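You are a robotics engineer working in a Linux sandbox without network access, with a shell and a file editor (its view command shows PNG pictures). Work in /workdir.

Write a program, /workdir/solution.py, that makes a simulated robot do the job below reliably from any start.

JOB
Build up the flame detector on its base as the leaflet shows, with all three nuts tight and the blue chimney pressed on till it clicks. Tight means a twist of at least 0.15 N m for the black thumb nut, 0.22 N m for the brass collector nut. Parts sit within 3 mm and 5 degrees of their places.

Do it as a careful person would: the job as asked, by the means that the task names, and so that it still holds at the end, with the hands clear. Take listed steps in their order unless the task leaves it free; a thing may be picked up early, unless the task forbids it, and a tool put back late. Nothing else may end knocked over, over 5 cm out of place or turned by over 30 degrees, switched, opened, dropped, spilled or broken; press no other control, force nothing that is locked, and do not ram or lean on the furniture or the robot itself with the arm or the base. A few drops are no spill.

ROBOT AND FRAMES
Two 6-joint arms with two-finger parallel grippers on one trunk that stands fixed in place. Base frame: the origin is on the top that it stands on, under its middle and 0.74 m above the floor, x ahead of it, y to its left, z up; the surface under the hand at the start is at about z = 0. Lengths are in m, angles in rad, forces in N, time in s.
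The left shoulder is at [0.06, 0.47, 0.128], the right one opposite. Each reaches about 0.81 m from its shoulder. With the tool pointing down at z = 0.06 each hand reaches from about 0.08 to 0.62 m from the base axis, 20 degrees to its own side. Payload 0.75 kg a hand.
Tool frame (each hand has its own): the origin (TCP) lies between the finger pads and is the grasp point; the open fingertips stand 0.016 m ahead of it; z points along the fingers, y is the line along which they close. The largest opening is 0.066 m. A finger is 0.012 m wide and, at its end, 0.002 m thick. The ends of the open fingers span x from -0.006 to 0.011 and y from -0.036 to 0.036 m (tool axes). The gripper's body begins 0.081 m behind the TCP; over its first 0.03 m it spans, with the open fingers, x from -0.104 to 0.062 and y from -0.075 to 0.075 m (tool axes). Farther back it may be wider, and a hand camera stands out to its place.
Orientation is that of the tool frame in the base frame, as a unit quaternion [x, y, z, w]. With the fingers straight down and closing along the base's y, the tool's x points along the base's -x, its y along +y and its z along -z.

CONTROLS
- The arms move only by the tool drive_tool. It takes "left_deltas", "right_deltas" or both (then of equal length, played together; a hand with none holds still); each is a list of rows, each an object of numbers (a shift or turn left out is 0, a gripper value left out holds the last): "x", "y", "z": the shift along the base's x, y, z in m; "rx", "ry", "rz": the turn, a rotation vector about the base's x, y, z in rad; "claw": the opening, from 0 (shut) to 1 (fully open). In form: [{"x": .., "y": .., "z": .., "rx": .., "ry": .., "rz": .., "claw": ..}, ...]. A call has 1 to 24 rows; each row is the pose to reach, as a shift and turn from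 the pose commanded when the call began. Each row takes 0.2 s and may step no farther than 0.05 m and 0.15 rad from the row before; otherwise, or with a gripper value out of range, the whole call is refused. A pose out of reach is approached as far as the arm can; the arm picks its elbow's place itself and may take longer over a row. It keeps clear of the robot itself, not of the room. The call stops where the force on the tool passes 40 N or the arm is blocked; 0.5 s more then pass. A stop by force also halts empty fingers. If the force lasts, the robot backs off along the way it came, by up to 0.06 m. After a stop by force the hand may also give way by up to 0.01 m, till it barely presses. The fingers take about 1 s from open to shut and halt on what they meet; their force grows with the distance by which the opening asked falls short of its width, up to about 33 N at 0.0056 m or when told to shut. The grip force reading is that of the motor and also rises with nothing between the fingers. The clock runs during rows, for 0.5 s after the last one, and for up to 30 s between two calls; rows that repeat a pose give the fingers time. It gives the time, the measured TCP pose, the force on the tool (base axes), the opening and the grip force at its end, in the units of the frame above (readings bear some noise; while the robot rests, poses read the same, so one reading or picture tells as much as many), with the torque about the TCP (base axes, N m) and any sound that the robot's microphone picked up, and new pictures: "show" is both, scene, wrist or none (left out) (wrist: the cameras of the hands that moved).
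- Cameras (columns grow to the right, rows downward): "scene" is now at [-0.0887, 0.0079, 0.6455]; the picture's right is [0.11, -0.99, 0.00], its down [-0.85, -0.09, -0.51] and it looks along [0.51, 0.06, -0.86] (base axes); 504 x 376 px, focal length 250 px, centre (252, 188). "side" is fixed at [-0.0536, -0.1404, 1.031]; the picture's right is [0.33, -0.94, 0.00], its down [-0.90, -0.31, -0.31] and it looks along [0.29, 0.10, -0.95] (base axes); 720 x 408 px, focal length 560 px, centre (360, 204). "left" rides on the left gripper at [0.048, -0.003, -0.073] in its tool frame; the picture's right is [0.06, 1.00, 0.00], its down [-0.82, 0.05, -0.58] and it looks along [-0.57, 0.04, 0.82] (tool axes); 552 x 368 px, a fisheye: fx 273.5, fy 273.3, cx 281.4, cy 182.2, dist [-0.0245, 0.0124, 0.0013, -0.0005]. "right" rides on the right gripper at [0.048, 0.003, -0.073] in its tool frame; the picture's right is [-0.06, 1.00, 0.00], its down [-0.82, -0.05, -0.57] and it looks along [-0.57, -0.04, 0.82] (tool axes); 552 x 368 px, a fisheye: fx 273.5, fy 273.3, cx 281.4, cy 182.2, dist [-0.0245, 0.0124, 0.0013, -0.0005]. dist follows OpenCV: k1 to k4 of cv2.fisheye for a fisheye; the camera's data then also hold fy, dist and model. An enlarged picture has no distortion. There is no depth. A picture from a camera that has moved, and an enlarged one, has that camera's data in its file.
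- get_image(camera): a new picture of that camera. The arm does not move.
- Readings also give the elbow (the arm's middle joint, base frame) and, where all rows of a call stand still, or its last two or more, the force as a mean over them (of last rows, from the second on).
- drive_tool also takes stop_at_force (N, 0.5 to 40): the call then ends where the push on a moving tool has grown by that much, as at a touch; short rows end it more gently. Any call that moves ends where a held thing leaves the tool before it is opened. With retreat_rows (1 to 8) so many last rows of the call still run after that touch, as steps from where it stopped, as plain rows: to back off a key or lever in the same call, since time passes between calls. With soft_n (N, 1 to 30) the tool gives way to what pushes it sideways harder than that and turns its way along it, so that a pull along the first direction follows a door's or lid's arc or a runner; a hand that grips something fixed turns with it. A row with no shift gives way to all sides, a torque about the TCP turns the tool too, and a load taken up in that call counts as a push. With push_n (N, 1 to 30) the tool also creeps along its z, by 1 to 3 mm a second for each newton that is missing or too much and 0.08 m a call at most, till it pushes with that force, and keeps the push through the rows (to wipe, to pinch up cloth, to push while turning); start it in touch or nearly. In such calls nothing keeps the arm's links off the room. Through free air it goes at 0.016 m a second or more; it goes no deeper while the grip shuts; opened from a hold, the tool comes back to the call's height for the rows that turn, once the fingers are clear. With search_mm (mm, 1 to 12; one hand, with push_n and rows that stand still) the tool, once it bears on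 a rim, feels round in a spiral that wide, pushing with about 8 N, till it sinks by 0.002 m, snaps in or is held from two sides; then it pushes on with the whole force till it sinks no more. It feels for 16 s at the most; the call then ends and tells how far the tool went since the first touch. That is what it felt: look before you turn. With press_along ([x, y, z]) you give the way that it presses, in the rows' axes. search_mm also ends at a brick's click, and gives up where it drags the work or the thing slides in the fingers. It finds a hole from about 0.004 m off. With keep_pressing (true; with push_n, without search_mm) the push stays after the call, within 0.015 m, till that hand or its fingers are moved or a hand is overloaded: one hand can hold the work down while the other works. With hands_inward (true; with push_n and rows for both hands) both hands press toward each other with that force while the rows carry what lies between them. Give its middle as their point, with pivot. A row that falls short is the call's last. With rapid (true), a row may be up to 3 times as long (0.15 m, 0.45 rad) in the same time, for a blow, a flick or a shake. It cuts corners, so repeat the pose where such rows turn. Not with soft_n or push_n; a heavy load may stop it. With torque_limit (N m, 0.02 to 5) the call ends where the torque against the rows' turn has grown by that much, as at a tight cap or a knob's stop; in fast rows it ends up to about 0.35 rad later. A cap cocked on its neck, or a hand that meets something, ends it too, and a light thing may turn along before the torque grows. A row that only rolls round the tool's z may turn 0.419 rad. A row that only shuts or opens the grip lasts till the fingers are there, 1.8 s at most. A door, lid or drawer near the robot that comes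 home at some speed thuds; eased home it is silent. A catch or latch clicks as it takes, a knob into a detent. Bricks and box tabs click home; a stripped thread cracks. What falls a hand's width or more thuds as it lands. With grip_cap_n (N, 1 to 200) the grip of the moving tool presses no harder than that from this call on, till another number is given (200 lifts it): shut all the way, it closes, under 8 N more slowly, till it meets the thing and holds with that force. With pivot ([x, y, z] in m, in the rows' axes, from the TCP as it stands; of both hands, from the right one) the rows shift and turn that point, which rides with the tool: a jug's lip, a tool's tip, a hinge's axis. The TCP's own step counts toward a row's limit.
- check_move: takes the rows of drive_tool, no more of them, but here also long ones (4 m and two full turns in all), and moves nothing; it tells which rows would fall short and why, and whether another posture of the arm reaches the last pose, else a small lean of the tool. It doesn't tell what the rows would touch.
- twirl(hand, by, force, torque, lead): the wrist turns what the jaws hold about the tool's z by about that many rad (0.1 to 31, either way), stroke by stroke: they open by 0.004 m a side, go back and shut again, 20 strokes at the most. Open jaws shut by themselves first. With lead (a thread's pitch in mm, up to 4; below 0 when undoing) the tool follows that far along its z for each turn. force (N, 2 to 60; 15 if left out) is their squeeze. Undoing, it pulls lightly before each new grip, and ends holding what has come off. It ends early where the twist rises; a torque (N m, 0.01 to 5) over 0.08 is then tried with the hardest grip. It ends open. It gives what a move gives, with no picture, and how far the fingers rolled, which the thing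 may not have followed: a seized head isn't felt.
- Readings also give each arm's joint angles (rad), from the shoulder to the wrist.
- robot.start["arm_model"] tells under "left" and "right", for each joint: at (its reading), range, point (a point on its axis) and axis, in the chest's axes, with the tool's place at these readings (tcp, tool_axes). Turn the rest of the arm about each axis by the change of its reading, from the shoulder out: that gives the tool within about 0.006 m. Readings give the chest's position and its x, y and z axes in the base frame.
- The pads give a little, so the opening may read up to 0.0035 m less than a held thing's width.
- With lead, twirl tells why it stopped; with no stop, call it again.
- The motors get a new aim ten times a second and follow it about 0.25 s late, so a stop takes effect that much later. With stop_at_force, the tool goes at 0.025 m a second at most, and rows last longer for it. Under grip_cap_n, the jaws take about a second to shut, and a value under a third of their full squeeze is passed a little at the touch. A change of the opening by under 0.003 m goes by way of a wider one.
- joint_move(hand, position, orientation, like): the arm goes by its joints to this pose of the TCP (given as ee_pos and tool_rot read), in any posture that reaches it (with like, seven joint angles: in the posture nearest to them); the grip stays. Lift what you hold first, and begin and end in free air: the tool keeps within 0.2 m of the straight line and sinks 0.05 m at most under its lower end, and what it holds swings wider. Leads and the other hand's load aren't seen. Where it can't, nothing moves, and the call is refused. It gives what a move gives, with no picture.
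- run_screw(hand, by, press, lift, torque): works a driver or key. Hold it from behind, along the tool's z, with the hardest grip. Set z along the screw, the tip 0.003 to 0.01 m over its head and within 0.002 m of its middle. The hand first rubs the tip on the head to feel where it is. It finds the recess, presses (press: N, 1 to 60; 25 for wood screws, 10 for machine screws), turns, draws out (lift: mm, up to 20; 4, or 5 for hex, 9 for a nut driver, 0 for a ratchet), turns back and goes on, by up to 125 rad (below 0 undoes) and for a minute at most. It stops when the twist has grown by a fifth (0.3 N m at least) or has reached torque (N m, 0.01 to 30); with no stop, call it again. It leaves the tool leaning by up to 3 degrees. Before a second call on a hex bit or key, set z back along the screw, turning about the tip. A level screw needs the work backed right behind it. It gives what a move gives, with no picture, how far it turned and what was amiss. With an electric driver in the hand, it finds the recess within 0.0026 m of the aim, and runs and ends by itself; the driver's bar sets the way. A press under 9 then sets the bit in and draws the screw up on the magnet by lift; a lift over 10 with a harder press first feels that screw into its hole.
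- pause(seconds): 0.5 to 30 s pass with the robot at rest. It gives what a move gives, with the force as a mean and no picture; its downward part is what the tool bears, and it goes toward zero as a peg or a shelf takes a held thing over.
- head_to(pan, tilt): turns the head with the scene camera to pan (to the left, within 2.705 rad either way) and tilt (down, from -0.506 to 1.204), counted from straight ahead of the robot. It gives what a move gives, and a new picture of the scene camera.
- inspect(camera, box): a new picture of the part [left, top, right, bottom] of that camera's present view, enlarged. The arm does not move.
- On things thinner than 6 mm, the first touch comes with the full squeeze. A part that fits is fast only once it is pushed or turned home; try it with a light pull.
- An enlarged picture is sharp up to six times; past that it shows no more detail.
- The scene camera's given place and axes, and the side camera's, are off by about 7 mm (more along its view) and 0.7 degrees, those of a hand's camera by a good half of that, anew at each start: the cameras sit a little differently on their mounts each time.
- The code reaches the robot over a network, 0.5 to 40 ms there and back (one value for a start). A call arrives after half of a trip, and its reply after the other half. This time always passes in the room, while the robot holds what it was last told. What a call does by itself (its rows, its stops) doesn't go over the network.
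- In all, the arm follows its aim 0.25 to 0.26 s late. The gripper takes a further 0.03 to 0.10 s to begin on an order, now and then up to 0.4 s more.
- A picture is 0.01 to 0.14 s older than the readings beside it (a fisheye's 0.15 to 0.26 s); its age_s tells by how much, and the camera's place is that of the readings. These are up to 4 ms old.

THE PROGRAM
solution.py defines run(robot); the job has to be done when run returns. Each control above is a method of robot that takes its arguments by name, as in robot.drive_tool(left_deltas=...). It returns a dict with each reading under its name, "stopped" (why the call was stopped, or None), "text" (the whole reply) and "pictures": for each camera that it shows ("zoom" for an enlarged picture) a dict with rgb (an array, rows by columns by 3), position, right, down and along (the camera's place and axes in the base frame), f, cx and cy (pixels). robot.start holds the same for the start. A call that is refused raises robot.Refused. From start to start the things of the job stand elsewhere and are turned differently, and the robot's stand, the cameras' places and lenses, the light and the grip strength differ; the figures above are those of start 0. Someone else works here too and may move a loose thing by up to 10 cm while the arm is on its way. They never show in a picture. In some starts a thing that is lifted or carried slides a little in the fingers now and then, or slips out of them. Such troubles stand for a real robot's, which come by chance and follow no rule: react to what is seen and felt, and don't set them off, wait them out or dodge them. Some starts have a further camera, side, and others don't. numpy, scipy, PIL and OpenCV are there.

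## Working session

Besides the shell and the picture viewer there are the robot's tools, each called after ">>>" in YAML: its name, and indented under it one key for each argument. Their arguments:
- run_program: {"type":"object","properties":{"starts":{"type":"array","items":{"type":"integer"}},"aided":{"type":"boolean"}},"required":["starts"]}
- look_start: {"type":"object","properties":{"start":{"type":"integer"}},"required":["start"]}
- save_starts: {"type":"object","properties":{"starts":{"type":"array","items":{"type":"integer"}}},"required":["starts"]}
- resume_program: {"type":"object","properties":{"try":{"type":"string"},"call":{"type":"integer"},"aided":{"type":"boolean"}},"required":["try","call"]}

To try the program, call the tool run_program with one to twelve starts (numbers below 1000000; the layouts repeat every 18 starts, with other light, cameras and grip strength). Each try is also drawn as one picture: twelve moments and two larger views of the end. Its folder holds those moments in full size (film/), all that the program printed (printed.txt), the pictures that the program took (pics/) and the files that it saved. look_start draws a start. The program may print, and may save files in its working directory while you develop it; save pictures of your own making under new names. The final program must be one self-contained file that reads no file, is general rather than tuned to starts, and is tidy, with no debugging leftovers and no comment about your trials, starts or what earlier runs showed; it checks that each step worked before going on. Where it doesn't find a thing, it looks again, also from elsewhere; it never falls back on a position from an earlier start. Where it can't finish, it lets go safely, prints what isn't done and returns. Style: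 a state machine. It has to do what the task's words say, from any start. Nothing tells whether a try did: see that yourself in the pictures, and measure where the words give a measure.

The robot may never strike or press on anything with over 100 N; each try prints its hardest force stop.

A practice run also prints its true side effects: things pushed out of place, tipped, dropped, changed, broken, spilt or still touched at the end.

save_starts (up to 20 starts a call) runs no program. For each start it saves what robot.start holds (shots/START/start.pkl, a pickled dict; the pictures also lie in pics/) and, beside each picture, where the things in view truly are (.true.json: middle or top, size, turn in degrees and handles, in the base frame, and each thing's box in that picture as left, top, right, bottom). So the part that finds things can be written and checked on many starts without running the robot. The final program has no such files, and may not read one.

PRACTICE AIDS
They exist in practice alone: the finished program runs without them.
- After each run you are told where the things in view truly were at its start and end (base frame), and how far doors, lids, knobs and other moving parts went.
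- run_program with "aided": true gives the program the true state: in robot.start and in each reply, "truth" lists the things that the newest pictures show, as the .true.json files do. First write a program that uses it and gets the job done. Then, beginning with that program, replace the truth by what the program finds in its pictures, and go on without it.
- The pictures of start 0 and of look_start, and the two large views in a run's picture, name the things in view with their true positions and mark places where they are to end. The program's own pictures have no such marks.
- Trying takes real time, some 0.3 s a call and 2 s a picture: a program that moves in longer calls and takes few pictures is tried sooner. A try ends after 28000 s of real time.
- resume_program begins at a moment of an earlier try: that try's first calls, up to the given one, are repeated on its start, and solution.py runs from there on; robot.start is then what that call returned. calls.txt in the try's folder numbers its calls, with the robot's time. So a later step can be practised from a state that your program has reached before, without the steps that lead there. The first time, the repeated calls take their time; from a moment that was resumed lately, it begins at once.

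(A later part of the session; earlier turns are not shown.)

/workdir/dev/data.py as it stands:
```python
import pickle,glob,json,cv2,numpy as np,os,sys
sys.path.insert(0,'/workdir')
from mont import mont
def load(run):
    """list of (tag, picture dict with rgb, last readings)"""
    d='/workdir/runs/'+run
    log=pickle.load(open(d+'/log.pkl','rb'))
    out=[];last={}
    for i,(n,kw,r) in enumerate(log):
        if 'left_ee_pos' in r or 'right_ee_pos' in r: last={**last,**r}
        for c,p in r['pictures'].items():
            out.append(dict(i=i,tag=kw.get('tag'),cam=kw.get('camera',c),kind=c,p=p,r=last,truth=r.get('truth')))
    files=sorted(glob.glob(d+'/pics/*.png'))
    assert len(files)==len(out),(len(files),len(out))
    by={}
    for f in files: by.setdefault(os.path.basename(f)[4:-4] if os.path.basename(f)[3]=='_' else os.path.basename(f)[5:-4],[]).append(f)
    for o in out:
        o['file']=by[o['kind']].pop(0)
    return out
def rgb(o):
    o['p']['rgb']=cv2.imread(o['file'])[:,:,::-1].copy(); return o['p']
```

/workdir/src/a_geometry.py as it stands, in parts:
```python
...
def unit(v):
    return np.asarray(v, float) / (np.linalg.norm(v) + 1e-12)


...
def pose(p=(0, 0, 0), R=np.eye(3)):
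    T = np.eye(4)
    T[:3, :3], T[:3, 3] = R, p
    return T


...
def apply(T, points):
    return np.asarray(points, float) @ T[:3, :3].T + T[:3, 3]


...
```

```bash
cd /workdir/dev; cat > armerr.py <<'E'
from dimfit import *
np.set_printoptions(linewidth=200,precision=2,suppress=True)
O=pickle.load(open('base_fits.pkl','rb'))
J6=[0,1,3,4,5,6]
def tool(r,h): return pose(r[h+'_ee_pos'],Rotation.from_quat(r[h+'_tool_rot']).as_matrix())
class Chain:
    def __init__(s,start,h):
        m=start['arm_model'][h]; c=np.array(start['chest position'])
        s.at=np.array(m['at'])[J6]; s.pt=np.array(m['point'])[J6]+c; s.ax=np.array([unit(a) for a in np.array(m['axis'])[J6]])
        s.T0=pose(np.array(m['tcp'])+c,Rotation.from_matrix(np.array(m['tool_axes']).T).as_matrix())
    def fk(s,q):
        T=np.eye(4); P=[];A=[]
        for a,p,d in zip(s.ax,s.pt,q-s.at):
            P.append(apply(T,p));A.append(T[:3,:3]@a)
            R=rot(a*d); T=T@pose(p-R@p,R)
        T=T@s.T0; P=np.array(P);A=np.array(A)
        return T,np.r_[np.cross(A,T[:3,3]-P).T,A.T],P,A
if __name__=='__main__':
  for run in('004_start0','004_start1'):
    start=pickle.load(open(f'/workdir/runs/{run}/log.pkl','rb'))[0][2]
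    for h in('right','left'):
        ch=Chain(start,h); print(run,h)
        for o in O:
            if o['run']!=run or o['o']['cam']!=h or o['o']['tag']!='wide': continue
            r=o['o']['r']; q=np.array(r[h+'_joint angles'])[J6]; Tr=tool(r,h); Tf,J,_,_=ch.fk(q)
            Tt=o['T0']@inv(o['T'])@Tr
            e=gap(Tr,Tt)
            print('q',q,'fk',np.round(np.linalg.norm(gap(Tr,Tf)[:3])*1e3,1),'err mm',np.round(e[:3]*1e3,1),'deg',np.round(e[3:]/DEG,1),'dq',np.round(np.linalg.solve(J,e)/DEG,1))
E
python3 armerr.py
```

```text
004_start0 right
q [ 1.27  0.9   0.45 -0.01  1.79  1.27] fk 0.7 err mm [  8.9 -15.1  -2. ] deg [-3.1  0.9  0.9] dq [-1.3 -0.7  1.7 -0.1  2.2 -2.3]
q [1.27 0.98 0.3  0.01 1.87 1.27] fk 0.6 err mm [  5.5 -14.7  -7.2] deg [-3.6  0.7  1. ] dq [-0.8 -3.1  7.5 -0.4 -0.8 -1.9]
q [1.19 0.62 0.96 0.16 1.49 0.69] fk 0.5 err mm [  7.6 -11.4  -4.4] deg [-2.6  1.   1.6] dq [-1.3  0.7 -0.6  0.1  3.1 -2.3]
q [ 1.32  0.33  1.42 -0.1   1.16  0.34] fk 0.8 err mm [10.  -8.8 -3.9] deg [-3.8  1.1 -0.5] dq [-1.5  1.5 -2.2  0.5  4.5 -1.6]
q [ 1.01  0.57  1.    0.25  1.5  -0.49] fk 0.6 err mm [ 0.5 -8.1 -4.9] deg [-2.8  0.6  1.2] dq [-0.2  0.9 -0.9 -0.9  3.  -0.7]
q [ 1.08  0.66  0.88  0.16  1.66 -0.13] fk 0.8 err mm [ 9.  -9.8 -1.9] deg [-2.   1.4  2.7] dq [-1.4  1.6 -2.3  0.2  3.7 -3.6]
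q [ 1.37  0.38  1.32 -0.2   1.27  0.81] fk 0.1 err mm [ 17.5 -11.   -4.6] deg [-4.5  2.5  1.6] dq [-3.1  1.7 -2.5  2.7  4.7 -6.2]
q [ 1.47  0.39  1.33 -0.34  1.11  1.59] fk 1.1 err mm [ 14.9 -15.   -5.7] deg [-4.   0.5  1.2] dq [-2.2 -0.4  0.9  1.8  2.2 -4.9]
q [1.18 0.56 0.94 0.22 1.52 1.68] fk 0.3 err mm [  2.2 -12.5  -5.9] deg [-1.9 -0.9  3. ] dq [-0.3 -1.1  2.7 -1.2  0.6 -3.3]
q [1.27 0.9  0.29 0.08 1.88 2.1 ] fk 0.2 err mm [  5.2 -16.5 -10.5] deg [-3.5  0.9  1.1] dq [-1.  -9.6 20.8 -0.2 -7.5 -2.8]
q [ 1.24  0.69  0.87 -0.04  1.37  2.73] fk 0.1 err mm [  2.3 -12.3  -2.6] deg [-3.1  1.   3.1] dq [-0.9 -0.1  0.3  0.8  2.9 -4.2]
q [1.15 0.93 0.28 0.15 1.78 2.58] fk 0.9 err mm [  4.3 -17.3 -14.4] deg [-3.8  1.2  0.8] dq [-1.  -9.3 20.8 -0.4 -7.2 -3.1]
q [1.15 0.94 0.27 0.15 1.79 2.57] fk 0.6 err mm [  4.1 -15.3 -10. ] deg [-2.7  1.2  1.2] dq [ -1.1 -11.9  25.4  -0.1 -10.1  -3.8]
q [1.16 0.95 0.24 0.13 1.83 2.47] fk 0.4 err mm [  4.2 -16.   -6.2] deg [-2.3  1.   1.2] dq [ -1.1 -25.2  51.5  -0.6 -23.3  -5.5]
q [1.16 0.94 0.27 0.13 1.83 2.44] fk 0.2 err mm [  4.6 -15.5  -4.6] deg [-2.   0.9  1. ] dq [ -1.1 -13.5  27.7  -0.2 -11.6  -3.7]
q [1.16 0.94 0.3  0.13 1.82 2.43] fk 0.5 err mm [  4.9 -15.5  -5.7] deg [-2.3  1.   1.2] dq [-1.1 -8.  16.8  0.  -5.9 -3.1]
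004_start0 left
q [ 1.26  0.32  1.27 -0.    1.56  1.26] fk 0.4 err mm [-8.7 -3.3  3. ] deg [-1.1 -1.7 -0.2] dq [ 1.7 -1.1  1.  -1.2 -1.5  1.6]
q [0.96 0.15 1.76 0.39 1.14 0.82] fk 0.8 err mm [-13.5 -11.8   8.6] deg [ 0.4 -2.9 -1. ] dq [ 3.9 -0.9 -1.  -3.2 -0.8  3.9]
q [ 1.38  0.5   1.15 -0.19  1.67  1.85] fk 0.5 err mm [-6.5 -9.1 -1.6] deg [-3.   1.9 -1.5] dq [ 0.1 -0.5  0.5  2.2 -2.8 -1.1]
q [ 1.36  0.72  0.73 -0.24  1.84  2.3 ] fk 0.6 err mm [-12.3  -9.3  -0.2] deg [-1.2  0.8 -2.4] dq [ 1.2  0.4 -1.   0.9 -0.7 -0.9]
q [1.1  0.88 0.27 0.06 2.09 2.63] fk 0.4 err mm [-10.3 -16.6   5.3] deg [-2.2 -1.9 -2.8] dq [  2.1   9.2 -19.7  -0.6   7.7  -0.5]
q [ 1.23  0.31  1.5  -0.05  1.27  2.45] fk 0.4 err mm [ -5.9  -1.1 -11.3] deg [2.4 1.5 0.8] dq [ 0.5  2.1 -1.1  0.6  1.8  1.1]
q [ 1.4   0.34  1.46 -0.33  1.31  2.07] fk 0.5 err mm [-11.5 -12.5   0.7] deg [-1.1  1.1 -0.4] dq [ 1.2  1.3 -2.3  1.3  0.3  0.5]
q [1.2  0.04 1.83 0.02 1.01 1.19] fk 0.4 err mm [-11.6  -9.5   4.5] deg [-1.1 -1.   0.1] dq [ 2.6 -0.2 -0.4 -1.4 -0.9  3.2]
q [1.11 0.45 1.06 0.11 1.85 0.64] fk 0.6 err mm [-14.4  -5.   -2.2] deg [-2.6 -2.   1.2] dq [ 1.9 -3.2  5.2 -0.1 -5.4  2.6]
q [1.06 0.   1.97 0.1  0.91 0.01] fk 0.4 err mm [-11.8  -2.6   3.1] deg [-0.8 -1.3  0.1] dq [ 2.4 -1.6  1.5 -1.6 -1.6  3.1]
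q [ 1.02  0.26  1.28  0.11  1.7  -0.46] fk 0.3 err mm [-10.5   0.4  -3.2] deg [-2.5 -1.7  0.8] dq [ 1.2 -3.5  5.5 -0.  -5.2  1.4]
q [ 1.27  0.25  1.33 -0.18  1.64  0.06] fk 0.4 err mm [-8.9 -0.3 -0. ] deg [-2.   0.9 -1.7] dq [ 0.6 -1.9  2.5  1.4 -2.4 -0.7]
q [1.   0.1  1.8  0.28 1.15 0.3 ] fk 0.5 err mm [-11.9  -4.9   5.3] deg [-0.1 -2.7 -2. ] dq [ 3.  -1.4  0.5 -2.5 -1.1  1.6]
q [ 1.37  0.37  1.22 -0.2   1.71  1.35] fk 0.5 err mm [-14.4  -9.6  -1.7] deg [-1.4  0.4 -0.9] dq [ 1.8  0.4 -0.5  0.8 -1.   1.1]
q [ 1.25  0.63  0.95 -0.09  1.89  1.53] fk 0.7 err mm [-11.7 -11.1  -1.4] deg [-1.2  0.1 -0.8] dq [ 1.5  0.9 -1.5  0.7 -0.4  0.8]
q [ 1.42  0.36  1.44 -0.26  1.43  1.18] fk 0.9 err mm [-12.6  -9.4  -0.4] deg [-0.2  0.6  1.9] dq [ 1.4  1.7 -2.7  1.   1.6  2.8]
004_start1 right
q [ 1.21  0.41  1.31 -0.    1.42  1.21] fk 0.7 err mm [ 6.9 -1.7 -5.4] deg [-0.5 -2.7  2.9] dq [ 0.3 -0.   1.1 -2.7 -1.6 -2.3]
q [1.13 0.64 0.88 0.18 1.78 1.16] fk 0.4 err mm [  3.3   2.3 -13.6] deg [-0.2 -2.6  2.6] dq [ 0.8  0.3  1.6 -2.8 -2.5 -2.4]
q [1.1  0.27 1.51 0.18 1.31 0.56] fk 0.4 err mm [  4.5   6.3 -10.5] deg [-0.8 -2.8  2.5] dq [ 1.1  1.7 -0.8 -2.8 -1.3 -1.1]
q [ 1.25  0.02  1.86 -0.08  1.02  0.28] fk 0.4 err mm [ 4.8 10.3 -6.2] deg [-1.4 -1.5  2.5] dq [ 0.5  2.8 -2.2 -1.6  0.2 -1.6]
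q [ 0.89  0.26  1.5   0.25  1.35 -0.66] fk 0.3 err mm [  0.1   8.4 -10.8] deg [-0.8 -2.9  2.5] dq [ 1.9  1.2 -0.1 -2.7 -2.2 -0.7]
q [ 0.98  0.32  1.44  0.15  1.45 -0.26] fk 0.8 err mm [ 5.3  6.8 -8.9] deg [-0.1 -2.1  3.5] dq [ 0.8  1.6 -0.9 -1.9 -1.4 -2.5]
q [ 1.31  0.06  1.77 -0.19  1.13  0.78] fk 0.3 err mm [ 8.8  6.1 -8.5] deg [-0.7 -1.2  3.8] dq [-0.8  1.7 -0.4 -0.7 -1.7 -4.2]
q [ 1.45  0.07  1.8  -0.36  0.96  1.62] fk 0.4 err mm [ 3.6  4.4 -5.8] deg [-0.7 -2.6  3.9] dq [ 0.2  0.8  0.5 -2.1 -1.9 -2.7]
q [1.09 0.21 1.5  0.23 1.34 1.55] fk 0.5 err mm [  0.3   1.  -13. ] deg [-0.2 -4.2  3.5] dq [ 1.7 -0.1  2.2 -3.6 -3.5 -2.2]
q [1.27 0.47 1.03 0.   1.62 2.26] fk 0.2 err mm [ -0.5  -0.7 -13.1] deg [-0.5 -2.8  3. ] dq [ 1.1 -0.8  3.8 -2.8 -3.4 -2. ]
q [ 1.16  0.33  1.46 -0.03  1.14  2.67] fk 0.5 err mm [-2.7  2.4 -9.5] deg [-1.4 -2.7  3.8] dq [ 1.4  0.7  0.9 -2.8 -1.4 -1.8]
q [0.94 0.66 0.7  0.4  1.85 2.26] fk 0.5 err mm [ -2.7  -0.2 -11.8] deg [ 0.2 -3.3  1.7] dq [ 1.2 -3.   6.9 -3.4 -5.1 -3.3]
q [ 1.42  0.78  0.64 -0.25  2.01  1.93] fk 0.4 err mm [ 5.8 -1.2 -8.1] deg [ 0.1 -0.5  2.1] dq [-0.2 -1.6  4.6 -0.8 -3.6 -1.7]
q [ 1.38  0.39  1.28 -0.22  1.61  1.38] fk 0.5 err mm [ 3.   6.7 -8.1] deg [-0.9 -2.2  2.3] dq [ 0.9  1.7 -0.7 -2.5 -0.8 -1. ]
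q [ 1.34  0.52  0.92 -0.13  1.89  1.02] fk 0.5 err mm [  4.1   3.1 -11.6] deg [ 0.1 -2.7  2.4] dq [ 0.8 -0.3  3.  -2.9 -3.5 -1.5]
q [ 1.25  0.79  0.45 -0.02  2.19  1.26] fk 0.5 err mm [  1.6   3.6 -12.9] deg [-0.6 -2.4  2.3] dq [ 1.1 -1.1  4.8 -3.3 -3.9 -2.3]
004_start1 left
q [ 1.31  0.87  0.31 -0.    1.97  1.3 ] fk 0.3 err mm [  1.   -0.5 -11.6] deg [ 1.2 -4.5 -5.7] dq [ 1.6 -6.2 14.7 -5.1 -8.5 -6. ]
q [1.07 0.42 1.37 0.36 1.22 0.99] fk 0.4 err mm [ -0.5  -4.9 -10.5] deg [ 0.5 -6.7 -8.2] dq [ 2.3  1.1 -0.9 -5.3 -1.2 -5.6]
q [ 1.37  0.94  0.35 -0.13  1.93  1.71] fk 0.6 err mm [ 1.2 -1.  -9.7] deg [ 1.2 -2.2 -6.7] dq [ 0.9 -2.6  7.4 -2.8 -4.7 -6.1]
q [ 1.37  0.97  0.27 -0.13  1.98  1.72] fk 1.0 err mm [-0.1 -1.2 -6.1] deg [ 0.8 -2.6 -6.2] dq [ 1.1 -7.6 16.6 -2.8 -9.4 -4.9]
q [ 1.37  0.97  0.27 -0.13  1.98  1.74] fk 0.2 err mm [ 0.1 -1.1 -6.1] deg [ 0.8 -2.6 -6.1] dq [ 1.1 -7.7 16.9 -2.8 -9.6 -4.8]
q [ 1.3   0.69  0.88 -0.08  1.51  2.51] fk 0.6 err mm [-3.1 -4.3 -7.7] deg [ 1.6 -4.7 -8.3] dq [ 2.1  0.6  0.6 -4.6 -1.4 -6.1]
q [ 1.43  0.75  0.76 -0.32  1.6   2.02] fk 0.6 err mm [ 1.9 -4.  -2.7] deg [ 1.8 -3.  -6. ] dq [ 0.9  0.6  0.  -3.  -1.  -5.3]
q [ 1.28  0.34  1.42 -0.01  1.13  1.28] fk 0.4 err mm [ 1.7 -7.  -6. ] deg [ 1.3 -5.6 -7.3] dq [ 1.7  1.4 -0.8 -4.6 -0.9 -4.9]
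q [1.2  0.89 0.29 0.15 2.06 0.88] fk 0.6 err mm [ -0.6  -3.3 -12.7] deg [ 0.1 -3.5 -5.5] dq [ 1.6 -5.7 13.5 -4.9 -8.1 -7. ]
q [1.17 0.27 1.62 0.07 0.99 0.13] fk 1.2 err mm [ 3.8 -7.9 -8.8] deg [-0.5 -4.5 -7.8] dq [ 0.8  1.1  0.4 -2.3 -3.3 -6.8]
q [ 1.13  0.72  0.5   0.13  2.   -0.32] fk 0.6 err mm [  2.3  -7.6 -13. ] deg [-0.6 -3.9 -5.1] dq [ 1.5 -1.   4.2 -4.2 -4.7 -5.6]
q [ 1.33  0.69  0.64 -0.18  1.91  0.06] fk 0.2 err mm [ 6.  -5.4 -6.6] deg [ 1.  -2.3 -6.9] dq [ 0.7  0.8  0.2 -3.1 -1.8 -6.8]
q [1.11 0.38 1.4  0.25 1.24 0.46] fk 0.9 err mm [ 2.2 -4.4 -9.1] deg [ 0.7 -5.8 -8.7] dq [ 1.8  1.3 -1.  -4.7 -0.8 -6.5]
q [ 1.4   0.91  0.27 -0.19  2.08  1.24] fk 0.9 err mm [ 0.9 -0.3 -9.7] deg [ 1.8 -2.2 -5.9] dq [ 1.1 -7.2 16.8 -2.5 -9.  -4.4]
q [ 1.4   0.91  0.27 -0.19  2.08  1.24] fk 0.6 err mm [ 1.1 -1.5 -4.9] deg [ 0.9 -2.4 -5.8] dq [ 1.1 -7.5 16.2 -2.5 -9.2 -4.2]
q [ 1.45  0.77  0.75 -0.26  1.71  1.14] fk 0.7 err mm [ 2.9 -6.3  3.2] deg [ 0.8 -2.7 -6.7] dq [ 1.   0.8 -1.7 -3.3 -0.2 -6. ]
```

```bash
cd /workdir/dev; cat > armerr2.py <<'E'
from armerr import *
for run in('004_start0','004_start1'):
    log=pickle.load(open(f'/workdir/runs/{run}/log.pkl','rb')); start=log[0][2]
    h='right';ch=Chain(start,h);prev=None
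    for o in O:
        if o['run']!=run or o['o']['tag']!='small': continue
        r=o['o']['r']; Tr=tool(r,h); Tt=o['T0']@inv(o['T'])@Tr; row=log[o['o']['i']-1][1]['right_deltas'][-1]
        if prev is not None:
            a=gap(prev[0],Tr);b=gap(prev[1],Tt)
            print('cmd',np.round(np.array([row[k] for k in 'xyz'])*1e3),'read',np.round(a[:3]*1e3,1),np.round(a[3:]/DEG,1),'true',np.round(b[:3]*1e3,1),np.round(b[3:]/DEG,1),'F',r['right_contact_force'])
        prev=Tr,Tt
E
python3 armerr2.py
```

```text
cmd [1. 0. 0.] read [-0.1  0.1  1.6] [ 0.1 -0.1  0.2] true [-0.4 -0.2  0.9] [-0.  -0.1  0.3] F [-1.4, -3.6, -2.2]
cmd [1. 0. 0.] read [0.4 0.7 5.9] [ 0.6 -0.2  0.1] true [0.4 0.5 5.3] [ 0.5 -0.2  0.1] F [-2.6, -6.4, -1.9]
cmd [1. 0. 0.] read [0.  0.1 0.2] [0. 0. 0.] true [0.1 0.1 2.1] [ 0.2 -0.1  0. ] F [-0.9, -5.3, -1.8]
cmd [1. 0. 0.] read [0.8 0.3 4. ] [ 0.3 -0.2  0.1] true [0.4 0.1 4. ] [ 0.3 -0.2  0.1] F [-3.8, -7.3, -2.7]
cmd [-1.  0.  0.] read [-0.5 -0.6 -9.3] [-0.9  0.5 -0.1] true [ 0.1 -0.1 -5.9] [-0.6  0.3 -0.1] F [1.9, 8.5, 1.5]
cmd [-1.  0.  0.] read [-0.1 -0.4 -3.7] [-0.2  0.1  0. ] true [-0.3 -0.6 -4.8] [-0.4  0.2 -0. ] F [3.6, 11.1, 0.3]
cmd [-1.  0.  0.] read [0. 0. 0.] [0. 0. 0.] true [-0.  -0.1 -2. ] [-0.2  0.1 -0. ] F [3.7, 10.3, 1.2]
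cmd [-1.  0.  0.] read [-0.1 -0.5 -1.7] [-0.2  0.1  0. ] true [ 0.3 -0.2 -1.5] [-0.2  0.1  0. ] F [4.2, 11.6, 0.3]
cmd [-3.  0.  0.] read [-2.6 -0.3  0.1] [ 0.1  0.  -0. ] true [-1.4 -0.6 -0.3] [ 0.1  0.  -0.1] F [4.9, 12.9, 1.4]
cmd [3. 0. 0.] read [0.3 0.5 4.7] [ 0.3 -0.2 -0. ] true [-1.2  0.6  2.9] [ 0.1 -0.2  0.1] F [-1.8, -3.3, -2.7]
cmd [0. 1. 0.] read [ 0.7  1.8 10. ] [ 1.  -0.3  0.1] true [0.4 1.4 9. ] [ 0.9 -0.3  0.1] F [-3.9, -8.3, -2.3]
cmd [0. 1. 0.] read [ 0.2  0.5 -0.7] [-0.1 -0.   0. ] true [0.4 0.9 2. ] [ 0.2 -0.1  0. ] F [-3.0, -8.9, -1.3]
cmd [0. 1. 0.] read [0.5 1.1 0.4] [0. 0. 0.] true [0.2 0.6 0.4] [ 0.  0. -0.] F [-3.1, -7.7, -1.2]
cmd [0. 1. 0.] read [ 0.4  0.7 -0.7] [-0.1 -0.   0. ] true [0.4 0.4 0.2] [ 0.1 -0.1 -0. ] F [-2.1, -6.5, -1.3]
cmd [ 0. -1.  0.] read [ -0.3  -0.4 -12. ] [-0.9  0.5 -0.1] true [  0.1   0.  -11.4] [-0.9  0.5 -0.1] F [1.2, 3.2, -1.5]
cmd [ 0. -1.  0.] read [-0.6 -1.1 -1.5] [-0.3  0.1  0. ] true [-0.6 -0.8 -2.5] [-0.5  0.2  0. ] F [4.2, 10.1, 0.0]
cmd [ 0. -1.  0.] read [-0.4 -0.9  1. ] [ 0.1  0.  -0. ] true [-0.1 -0.5 -0.1] [ 0.  0. -0.] F [3.2, 10.7, 0.8]
cmd [ 0. -1.  0.] read [-0.6 -0.9 -0.9] [-0.1  0.1 -0.1] true [-0.6 -1.   0.2] [-0.1  0.1 -0.1] F [4.2, 10.6, 0.0]
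cmd [ 0. -3.  0.] read [-1.1 -3.   1. ] [ 0.1 -0.1  0.1] true [-0.6 -2.1  0.2] [ 0.1 -0.2  0.1] F [5.2, 13.1, 1.3]
cmd [0. 3. 0.] read [ 1.1  2.3 13.1] [ 1.4 -0.4  0.1] true [0.2 0.9 9. ] [ 0.9 -0.2  0.1] F [-3.8, -9.0, -2.7]
cmd [0. 0. 1.] read [0.  0.  1.5] [0. 0. 0.] true [0.4 0.6 5.2] [ 0.5 -0.2  0. ] F [-4.7, -9.0, -2.9]
cmd [0. 0. 1.] read [0.  0.1 0. ] [0. 0. 0.] true [-0.1 -0.   0.7] [0. 0. 0.] F [-2.3, -4.0, -0.9]
cmd [0. 0. 1.] read [0.3 0.4 2.1] [-0.1 -0.   0.1] true [0.2 0.1 1.2] [-0.  -0.1  0.1] F [-3.3, -8.7, -1.3]
cmd [0. 0. 1.] read [0.  0.1 0.1] [0. 0. 0.] true [-0.1 -0.1  1. ] [-0.1  0.   0. ] F [-1.2, -2.1, -0.3]
cmd [ 0.  0. -1.] read [ 0.   0.  -0.1] [0. 0. 0.] true [ 0.  -0.  -0.1] [-0. -0. -0.] F [-0.2, -1.9, 0.3]
cmd [ 0.  0. -1.] read [ 0.   0.  -1.6] [-0.1 -0.1  0. ] true [ 0.1  0.2 -1.3] [-0.1 -0.1  0. ] F [2.0, 3.1, 1.2]
cmd [ 0.  0. -1.] read [ 0.   0.4 -2.4] [-0.   0.1 -0. ] true [-0.2  0.4 -2.1] [-0.   0.1 -0. ] F [2.3, 4.3, 2.3]
cmd [ 0.  0. -1.] read [ 0.2  0.  -2. ] [-0.  -0.  -0.1] true [ 0.2  0.2 -2.5] [-0.   0.  -0.1] F [-1.2, -2.7, 0.0]
cmd [ 0.  0. -3.] read [  0.   -0.1 -10.6] [-0.8  0.3  0. ] true [ 0.2  0.1 -8.1] [-0.7  0.3  0.1] F [3.8, 8.6, 1.2]
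cmd [0. 0. 3.] read [-0.4 -0.6  4.9] [ 0.2 -0.1 -0. ] true [-0.3 -0.7 -1. ] [-0.1  0.  -0.1] F [-1.2, -4.9, -2.1]
cmd [1. 0. 0.] read [ 0.  -0.1  0. ] [0.1 0.  0.1] true [ 0.3 -0.4 -1.4] [ 0.4 -0.1  0.1] F [3.4, 6.5, 0.3]
cmd [1. 0. 0.] read [0.  0.  0.1] [-0.1  0.   0.1] true [-0.   0.   0.1] [-0.1 -0.   0.1] F [2.0, 4.5, -0.8]
cmd [1. 0. 0.] read [ 0.6 -0.5  0.1] [0. 0. 0.] true [ 0.3 -0.4  0.2] [ 0. -0.  0.] F [2.4, 4.5, -1.6]
cmd [1. 0. 0.] read [ 0.4 -0.1  0.2] [ 0.1 -0.1  0. ] true [ 0.5 -0.2  0.2] [ 0.1 -0.1  0. ] F [1.4, 4.6, -0.1]
cmd [-1.  0.  0.] read [0.  0.  0.1] [0. 0. 0.] true [ 0.2 -0.   0.2] [-0. -0. -0.] F [2.7, 6.4, -0.1]
cmd [-1.  0.  0.] read [0.  0.  0.1] [0. 0. 0.] true [ 0.  -0.   0.1] [ 0. -0.  0.] F [3.6, 5.6, -0.2]
cmd [-1.  0.  0.] read [-0.1 -0.2 -0.1] [0. 0. 0.] true [-0.1 -0.2 -0.1] [-0.  0. -0.] F [3.0, 7.1, 0.6]
cmd [-1.  0.  0.] read [-0.5 -0.1  0. ] [0. 0. 0.] true [-0.4 -0.  -0. ] [ 0.  0. -0.] F [3.6, 7.2, 0.4]
cmd [-3.  0.  0.] read [-3.5  0.5 -0.2] [0.  0.  0.1] true [-2.7  0.5 -0. ] [-0.  -0.1  0.1] F [2.7, 6.6, 0.0]
cmd [3. 0. 0.] read [-0.2 -0.4  0. ] [0. 0. 0.] true [-1.  -0.6 -0.1] [-0.  0.  0.] F [1.1, 1.4, -0.8]
cmd [0. 1. 0.] read [0.1 0.  0.2] [0. 0. 0.] true [ 0.1 -0.   0.2] [ 0. -0. -0.] F [-0.1, 1.8, -0.1]
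cmd [0. 1. 0.] read [0.  0.1 0.2] [0. 0. 0.] true [-0.1  0.1  0.2] [-0. -0.  0.] F [-0.2, -1.7, -2.1]
cmd [0. 1. 0.] read [0.6 0.9 1.8] [ 0.3 -0.1 -0. ] true [0.6 1.  1.8] [ 0.3 -0.1 -0. ] F [-1.5, -2.0, -2.2]
cmd [0. 1. 0.] read [0.4 1.  1.4] [ 0.2 -0.1 -0. ] true [0.7 1.1 1.3] [ 0.2 -0.1 -0. ] F [-2.5, -3.9, -2.8]
cmd [ 0. -1.  0.] read [0.1 0.1 0.2] [0. 0. 0.] true [0.1 0.2 0.5] [ 0. -0.  0.] F [-0.7, -1.5, -1.8]
cmd [ 0. -1.  0.] read [0. 0. 0.] [0. 0. 0.] true [ 0. -0. -0.] [ 0. -0. -0.] F [0.0, 1.6, -0.5]
cmd [ 0. -1.  0.] read [0.  0.  0.1] [0. 0. 0.] true [-0.   0.1  0.1] [-0.  0.  0.] F [1.5, 4.5, 0.9]
cmd [ 0. -1.  0.] read [ 0. -1. -1.] [-0.2 -0.  -0.1] true [-0.4 -0.7 -0.8] [-0.2 -0.  -0.1] F [2.7, 5.6, 0.3]
cmd [ 0. -3.  0.] read [-0.4 -3.3 -3.1] [-0.3  0.2  0. ] true [-0.4 -3.2 -3.4] [-0.4  0.3  0. ] F [3.0, 7.1, -0.4]
cmd [0. 3. 0.] read [0.  0.  0.2] [0. 0. 0.] true [ 0.1 -0.7  0. ] [-0. -0. -0.] F [0.4, -0.1, -3.0]
cmd [0. 0. 1.] read [0.  0.  0.2] [0. 0. 0.] true [-0.   0.   0.2] [ 0. -0.  0.] F [-0.8, -0.4, -1.9]
cmd [0. 0. 1.] read [0.4 0.6 1.6] [ 0.1 -0.  -0. ] true [0.3 0.2 0.8] [0.1 0.  0. ] F [-1.0, -0.9, -2.2]
cmd [0. 0. 1.] read [0.1 0.2 0.3] [0. 0. 0.] true [0.3 0.5 1.1] [ 0.1 -0.  -0. ] F [-0.8, -1.8, -2.3]
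cmd [0. 0. 1.] read [-0.2 -0.2  0.9] [0. 0. 0.] true [-0.  -0.2  0.9] [-0.  0. -0.] F [-1.6, -2.9, -2.7]
cmd [ 0.  0. -1.] read [0.  0.1 0.3] [0. 0. 0.] true [-0.   0.2  0.3] [ 0. -0.  0.] F [-0.3, -0.6, -0.9]
cmd [ 0.  0. -1.] read [0.  0.1 0.2] [0. 0. 0.] true [-0.1  0.1  0.3] [-0. -0. -0.] F [1.2, 3.2, -0.8]
cmd [ 0.  0. -1.] read [0.4 0.5 0.1] [ 0.1 -0.1  0. ] true [ 0.3  0.6 -0.1] [ 0.1 -0.1  0. ] F [1.9, 2.8, -0.2]
cmd [ 0.  0. -1.] read [0.1 0.3 0.1] [ 0.1 -0.  -0. ] true [0.2 0.4 0.2] [0.1 0.  0. ] F [1.0, 1.9, -0.8]
cmd [ 0.  0. -3.] read [ 0.6  1.  -0.8] [ 0.5 -0.2 -0. ] true [ 0.7  1.1 -0.2] [ 0.4 -0.2  0. ] F [2.1, 5.0, 1.9]
cmd [0. 0. 3.] read [-0.2 -0.5 -0.1] [-0.2  0.1  0. ] true [-0.1 -0.4 -0.8] [-0.1  0.1  0. ] F [-0.1, -0.6, -1.6]
```

```bash
cd /workdir/dev; cat > armerr3.py <<'E'
from armerr import *
from scipy.optimize import least_squares
def torques(ch,q):
    T,J,P,A=ch.fk(q)
    # masses: upper arm, forearm, wrist, gripper
    pts=[((P[1]+P[2])/2,0.8,1),((P[2]+P[3])/2,0.32,2),((P[3]+P[4])/2,0.41,3),(apply(T,[0.006,0,-0.125]),0.75,5)]
    tau=np.zeros(6)
    for c,m,last in pts:
        for j in range(last+1): tau[j]+=np.cross(c-P[j],[0,0,-9.81*m])@A[j]
    return tau
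D={}
for run in('004_start0','004_start1'):
    log=pickle.load(open(f'/workdir/runs/{run}/log.pkl','rb')); start=log[0][2]
    for h in('right','left'):
        ch=Chain(start,h); S=[]
        for o in O:
            if o['run']!=run or o['o']['cam']!=h or o['o']['tag']!='wide' or o['s']<0.55: continue
            r=o['o']['r']; q=np.array(r[h+'_joint angles'])[J6]; Tr=tool(r,h); Tf,J,P,A=ch.fk(q)
            qp=[np.array(x[2][h+'_joint angles'])[J6] for x in log[:o['o']['i']] if h+'_joint angles' in x[2]][-2]
            Tt=o['T0']@inv(o['T'])@Tr; e=gap(Tr,Tt); R=Tr[:3,:3]
            M=np.block([[R,np.zeros((3,3))],[np.zeros((3,3)),R]])
            S.append(dict(e=e,J=J,M=M,tau=torques(ch,q),dirn=np.tanh((q-qp)/0.02),q=q))
        D[run,h]=S
W=np.r_[1e3,1e3,1e3,[3/DEG]*3]
def trial(name,feat,show=True):
    print('==',name)
    for k,S in D.items():
        A=np.vstack([np.hstack([s['M']]+[s['J']*f[None,:] for f in feat(s)])*W[:,None] for s in S]); b=np.concatenate([s['e']*W for s in S])
        lam=np.r_[[1/0.004]*3,[1/(0.4*DEG)]*3,[1/(3*DEG)]*(A.shape[1]-6)]*0.7
        x=np.linalg.solve(A.T@A+np.diag(lam**2),A.T@b); res=((b-A@x).reshape(-1,6)/W)
        print(k,'rms mm',np.round(res[:,:3].std(0)*1e3,1),'deg',np.round(res[:,3:].std(0)/DEG,2))
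        if show: print('   mount',np.round(x[:3]*1e3,1),np.round(x[3:6]/DEG,1),*[np.round(v/DEG,1) for v in x[6:].reshape(-1,6)])
if __name__=='__main__':
    one=np.ones(6)
    trial('offset',lambda s:[one])
    trial('offset+tau',lambda s:[one,s['tau']])
    trial('offset+tau+sign',lambda s:[one,s['tau'],np.tanh(s['tau']/0.03)])
    trial('offset+tau+dir',lambda s:[one,s['tau'],s['dirn']])
    trial('offset+tau+sign+dir',lambda s:[one,s['tau'],np.tanh(s['tau']/0.03),s['dirn']])
    print(np.array([s['tau'] for s in D['004_start0','left']]))
E
python3 armerr3.py
```

```text
== offset
('004_start0', 'right') rms mm [2.5 1.2 2.9] deg [0.54 0.79 0.9 ]
   mount [-2.8 -2.4  3.9] [ 0.   0.3 -0. ] [-0.9  0.5 -0.8 -0.1  3.5 -2.1]
('004_start0', 'left') rms mm [2.5 3.4 4.1] deg [1.21 1.19 1.32]
   mount [ 4.  -3.   2.7] [-0.9 -0.5 -0. ] [ 1.  -1.   0.8  0.6 -1.6  0.3]
('004_start1', 'right') rms mm [1.8 1.8 2. ] deg [0.43 0.78 0.5 ]
   mount [-4.7 -1.8  5.5] [-0.1 -0.1 -0. ] [ 1.2  0.7 -0.2 -2.3 -0.9 -1.6]
('004_start1', 'left') rms mm [1.1 0.9 2.5] deg [0.4  0.71 0.53]
   mount [-2.   2.7  7.3] [-0.5 -0.1  0.1] [ 1.6  1.  -1.6 -3.8 -0.2 -5.8]
== offset+tau
('004_start0', 'right') rms mm [2.5 1.1 2.5] deg [0.5  0.71 0.89]
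   mount [-1.8 -2.1  6.1] [ 0.   0.6 -0. ] [-0.9 -0.2  6.2 -0.1  3.3 -2.2] [ 0.   0.1 -2.   1.6  5.3  5.1]
('004_start0', 'left') rms mm [2.8 3.2 3.8] deg [1.05 0.83 1.23]
   mount [ 5.1 -3.5  8.8] [-0.6 -0.3 -0. ] [  1.   -2.  -14.    0.4  -0.2   0.3] [ 0.   0.1  4.   6.6  6.8 -1.4]
('004_start1', 'right') rms mm [1.9 1.7 1.9] deg [0.43 0.67 0.51]
   mount [-4.3 -1.7  8.1] [-0. -0. -0.] [ 1.1  0.7  1.1 -2.3 -0.5 -1.6] [ 0.  -0.  -0.5  2.1  3.2  1.9]
('004_start1', 'left') rms mm [1.3 0.8 2.4] deg [0.34 0.6  0.49]
   mount [-1.7  2.2  8.7] [-0.4 -0.1  0.1] [ 1.5  0.9  3.7 -3.8  0.1 -5.8] [ 0.  -0.  -1.6  2.4  5.1 -0.7]
== offset+tau+sign
('004_start0', 'right') rms mm [2.6 1.1 2.5] deg [0.51 0.68 0.78]
   mount [-1.8 -2.2  6.4] [ 0.1  0.6 -0. ] [-1.  -0.1  3.5 -0.   3.3 -2. ] [ 0.   0.  -2.2  0.2  6.9  0.1] [ 0.  -0.1  3.5  0.2 -0.2  3.2]
('004_start0', 'left') rms mm [2.8 3.2 3.8] deg [1.02 0.75 1.25]
   mount [ 5.2 -3.5  9.7] [-0.6 -0.3 -0. ] [ 1.  -1.1 -7.8  0.4  0.1  0.4] [ 0.   0.2  4.4  4.8 -0.   0.1] [ 0.  -1.1 -7.8  0.3  0.8 -0.5]
('004_start1', 'right') rms mm [1.9 1.7 1.9] deg [0.43 0.66 0.5 ]
   mount [-4.4 -1.7  8. ] [-0.  -0.1 -0. ] [ 1.1  0.3  0.6 -2.3 -0.5 -1.6] [ 0.  -0.  -0.5  0.4  2.8 -0. ] [0.  0.3 0.6 0.2 0.  0.5]
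('004_start1', 'left') rms mm [1.3 0.7 2.4] deg [0.34 0.6  0.47]
   mount [-1.8  2.3  8.9] [-0.4 -0.1  0.1] [ 1.5  0.5  2.  -3.8  0.2 -5.8] [ 0.  -0.  -1.7  1.3  2.   0. ] [ 0.   0.5  2.   0.2  0.3 -0.2]
== offset+tau+dir
('004_start0', 'right') rms mm [2.2 1.  2.3] deg [0.44 0.58 0.54]
   mount [-1.3 -1.6  5.4] [-0.1  0.6 -0. ] [-1.   0.2  5.6 -0.2  3.3 -2.2] [ 0.   0.  -1.8  0.8  6.8  2. ] [-0.3 -0.1 -0.3 -0.5 -0.2 -0.9]
('004_start0', 'left') rms mm [2.1 3.  3.7] deg [0.87 0.73 0.71]
   mount [ 4.5 -3.2  6.5] [-0.5 -0.6 -0. ] [  1.   -2.7 -15.4   0.4  -0.5   0.4] [0.  0.3 4.5 7.9 1.9 4.5] [-0.4 -0.4 -0.2 -0.1 -0.7 -0.9]
('004_start1', 'right') rms mm [1.5 1.4 1.7] deg [0.39 0.51 0.39]
   mount [-4.6 -1.6  6.1] [-0.1 -0.1 -0. ] [ 1.1  0.9  0.8 -2.2 -0.7 -1.8] [ 0.  -0.  -0.3  2.2  1.1  1.6] [-0.3 -0.3 -0.4 -0.3 -0.4 -0.4]
('004_start1', 'left') rms mm [0.9 0.7 2. ] deg [0.37 0.42 0.28]
   mount [-1.5  2.4  6.8] [-0.3 -0.2  0.1] [ 1.5  2.6  1.  -3.7  0.3 -5.8] [ 0.  -0.2 -0.9  1.6  3.3 -0.2] [-0.3  0.4  0.5 -0.4  0.3 -0.5]
== offset+tau+sign+dir
('004_start0', 'right') rms mm [2.1 1.  2.3] deg [0.45 0.58 0.51]
   mount [-1.4 -1.6  5.3] [-0.1  0.6 -0. ] [-1.   0.1  3.2 -0.1  3.3 -2.2] [ 0.   0.  -2.   2.3  6.7  0.1] [ 0.   0.1  3.2 -0.1 -0.   1.4] [-0.3 -0.1 -0.3 -0.5 -0.2 -0.8]
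('004_start0', 'left') rms mm [2.2 2.7 3.7] deg [0.78 0.67 0.66]
   mount [ 4.  -3.3  6.6] [-0.5 -0.7 -0. ] [ 1.  -1.4 -7.9  0.6 -0.5  0.4] [ 0.   0.3  4.6  3.1 -6.8  0.1] [ 0.  -1.4 -7.9  0.8  0.9  1.5] [-0.3 -0.4 -0.2  0.2 -0.8 -1.1]
('004_start1', 'right') rms mm [1.6 1.4 1.7] deg [0.37 0.48 0.38]
   mount [-4.7 -1.5  6.1] [-0.1 -0.2 -0. ] [ 1.1  0.4  0.4 -2.2 -0.7 -1.8] [ 0.  -0.  -0.3  0.2 -0.4  0. ] [0.  0.4 0.4 0.2 0.2 0.4] [-0.3 -0.3 -0.4 -0.3 -0.5 -0.4]
('004_start1', 'left') rms mm [0.9 0.7 2. ] deg [0.37 0.43 0.28]
   mount [-1.5  2.4  7. ] [-0.3 -0.2  0.1] [ 1.5  1.3  0.6 -3.7  0.3 -5.8] [ 0.  -0.2 -1.   1.6  1.2  0. ] [ 0.   1.3  0.6  0.   0.2 -0.1] [-0.3  0.5  0.6 -0.4  0.3 -0.4]
[[ 0.    6.3   3.51 -0.04 -0.02  0.  ]
 [ 0.    5.29  3.35 -0.21  0.   -0.01]
 [ 0.    7.04  3.43  0.06 -0.08  0.01]
 [ 0.    7.93  3.44  0.1  -0.05 -0.  ]
 [ 0.    8.17  3.2  -0.05 -0.01  0.  ]
 [ 0.    6.24  3.49 -0.    0.07 -0.  ]
 [ 0.    6.35  3.49  0.13  0.04 -0.01]
 [ 0.    4.8   3.49 -0.05  0.13 -0.01]
 [ 0.    6.76  3.37 -0.08 -0.15  0.  ]
 [ 0.    4.44  3.35 -0.04  0.1  -0.  ]
 [ 0.    5.92  3.43 -0.04 -0.09 -0.01]
 [ 0.    5.87  3.44  0.1  -0.09  0.01]
 [ 0.    5.01  3.35 -0.15  0.   -0.01]
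 [ 0.    6.45  3.43  0.07 -0.09  0.01]
 [ 0.    7.5   3.35  0.   -0.18  0.01]
 [ 0.    6.35  3.38  0.1  -0.07  0.01]]
```

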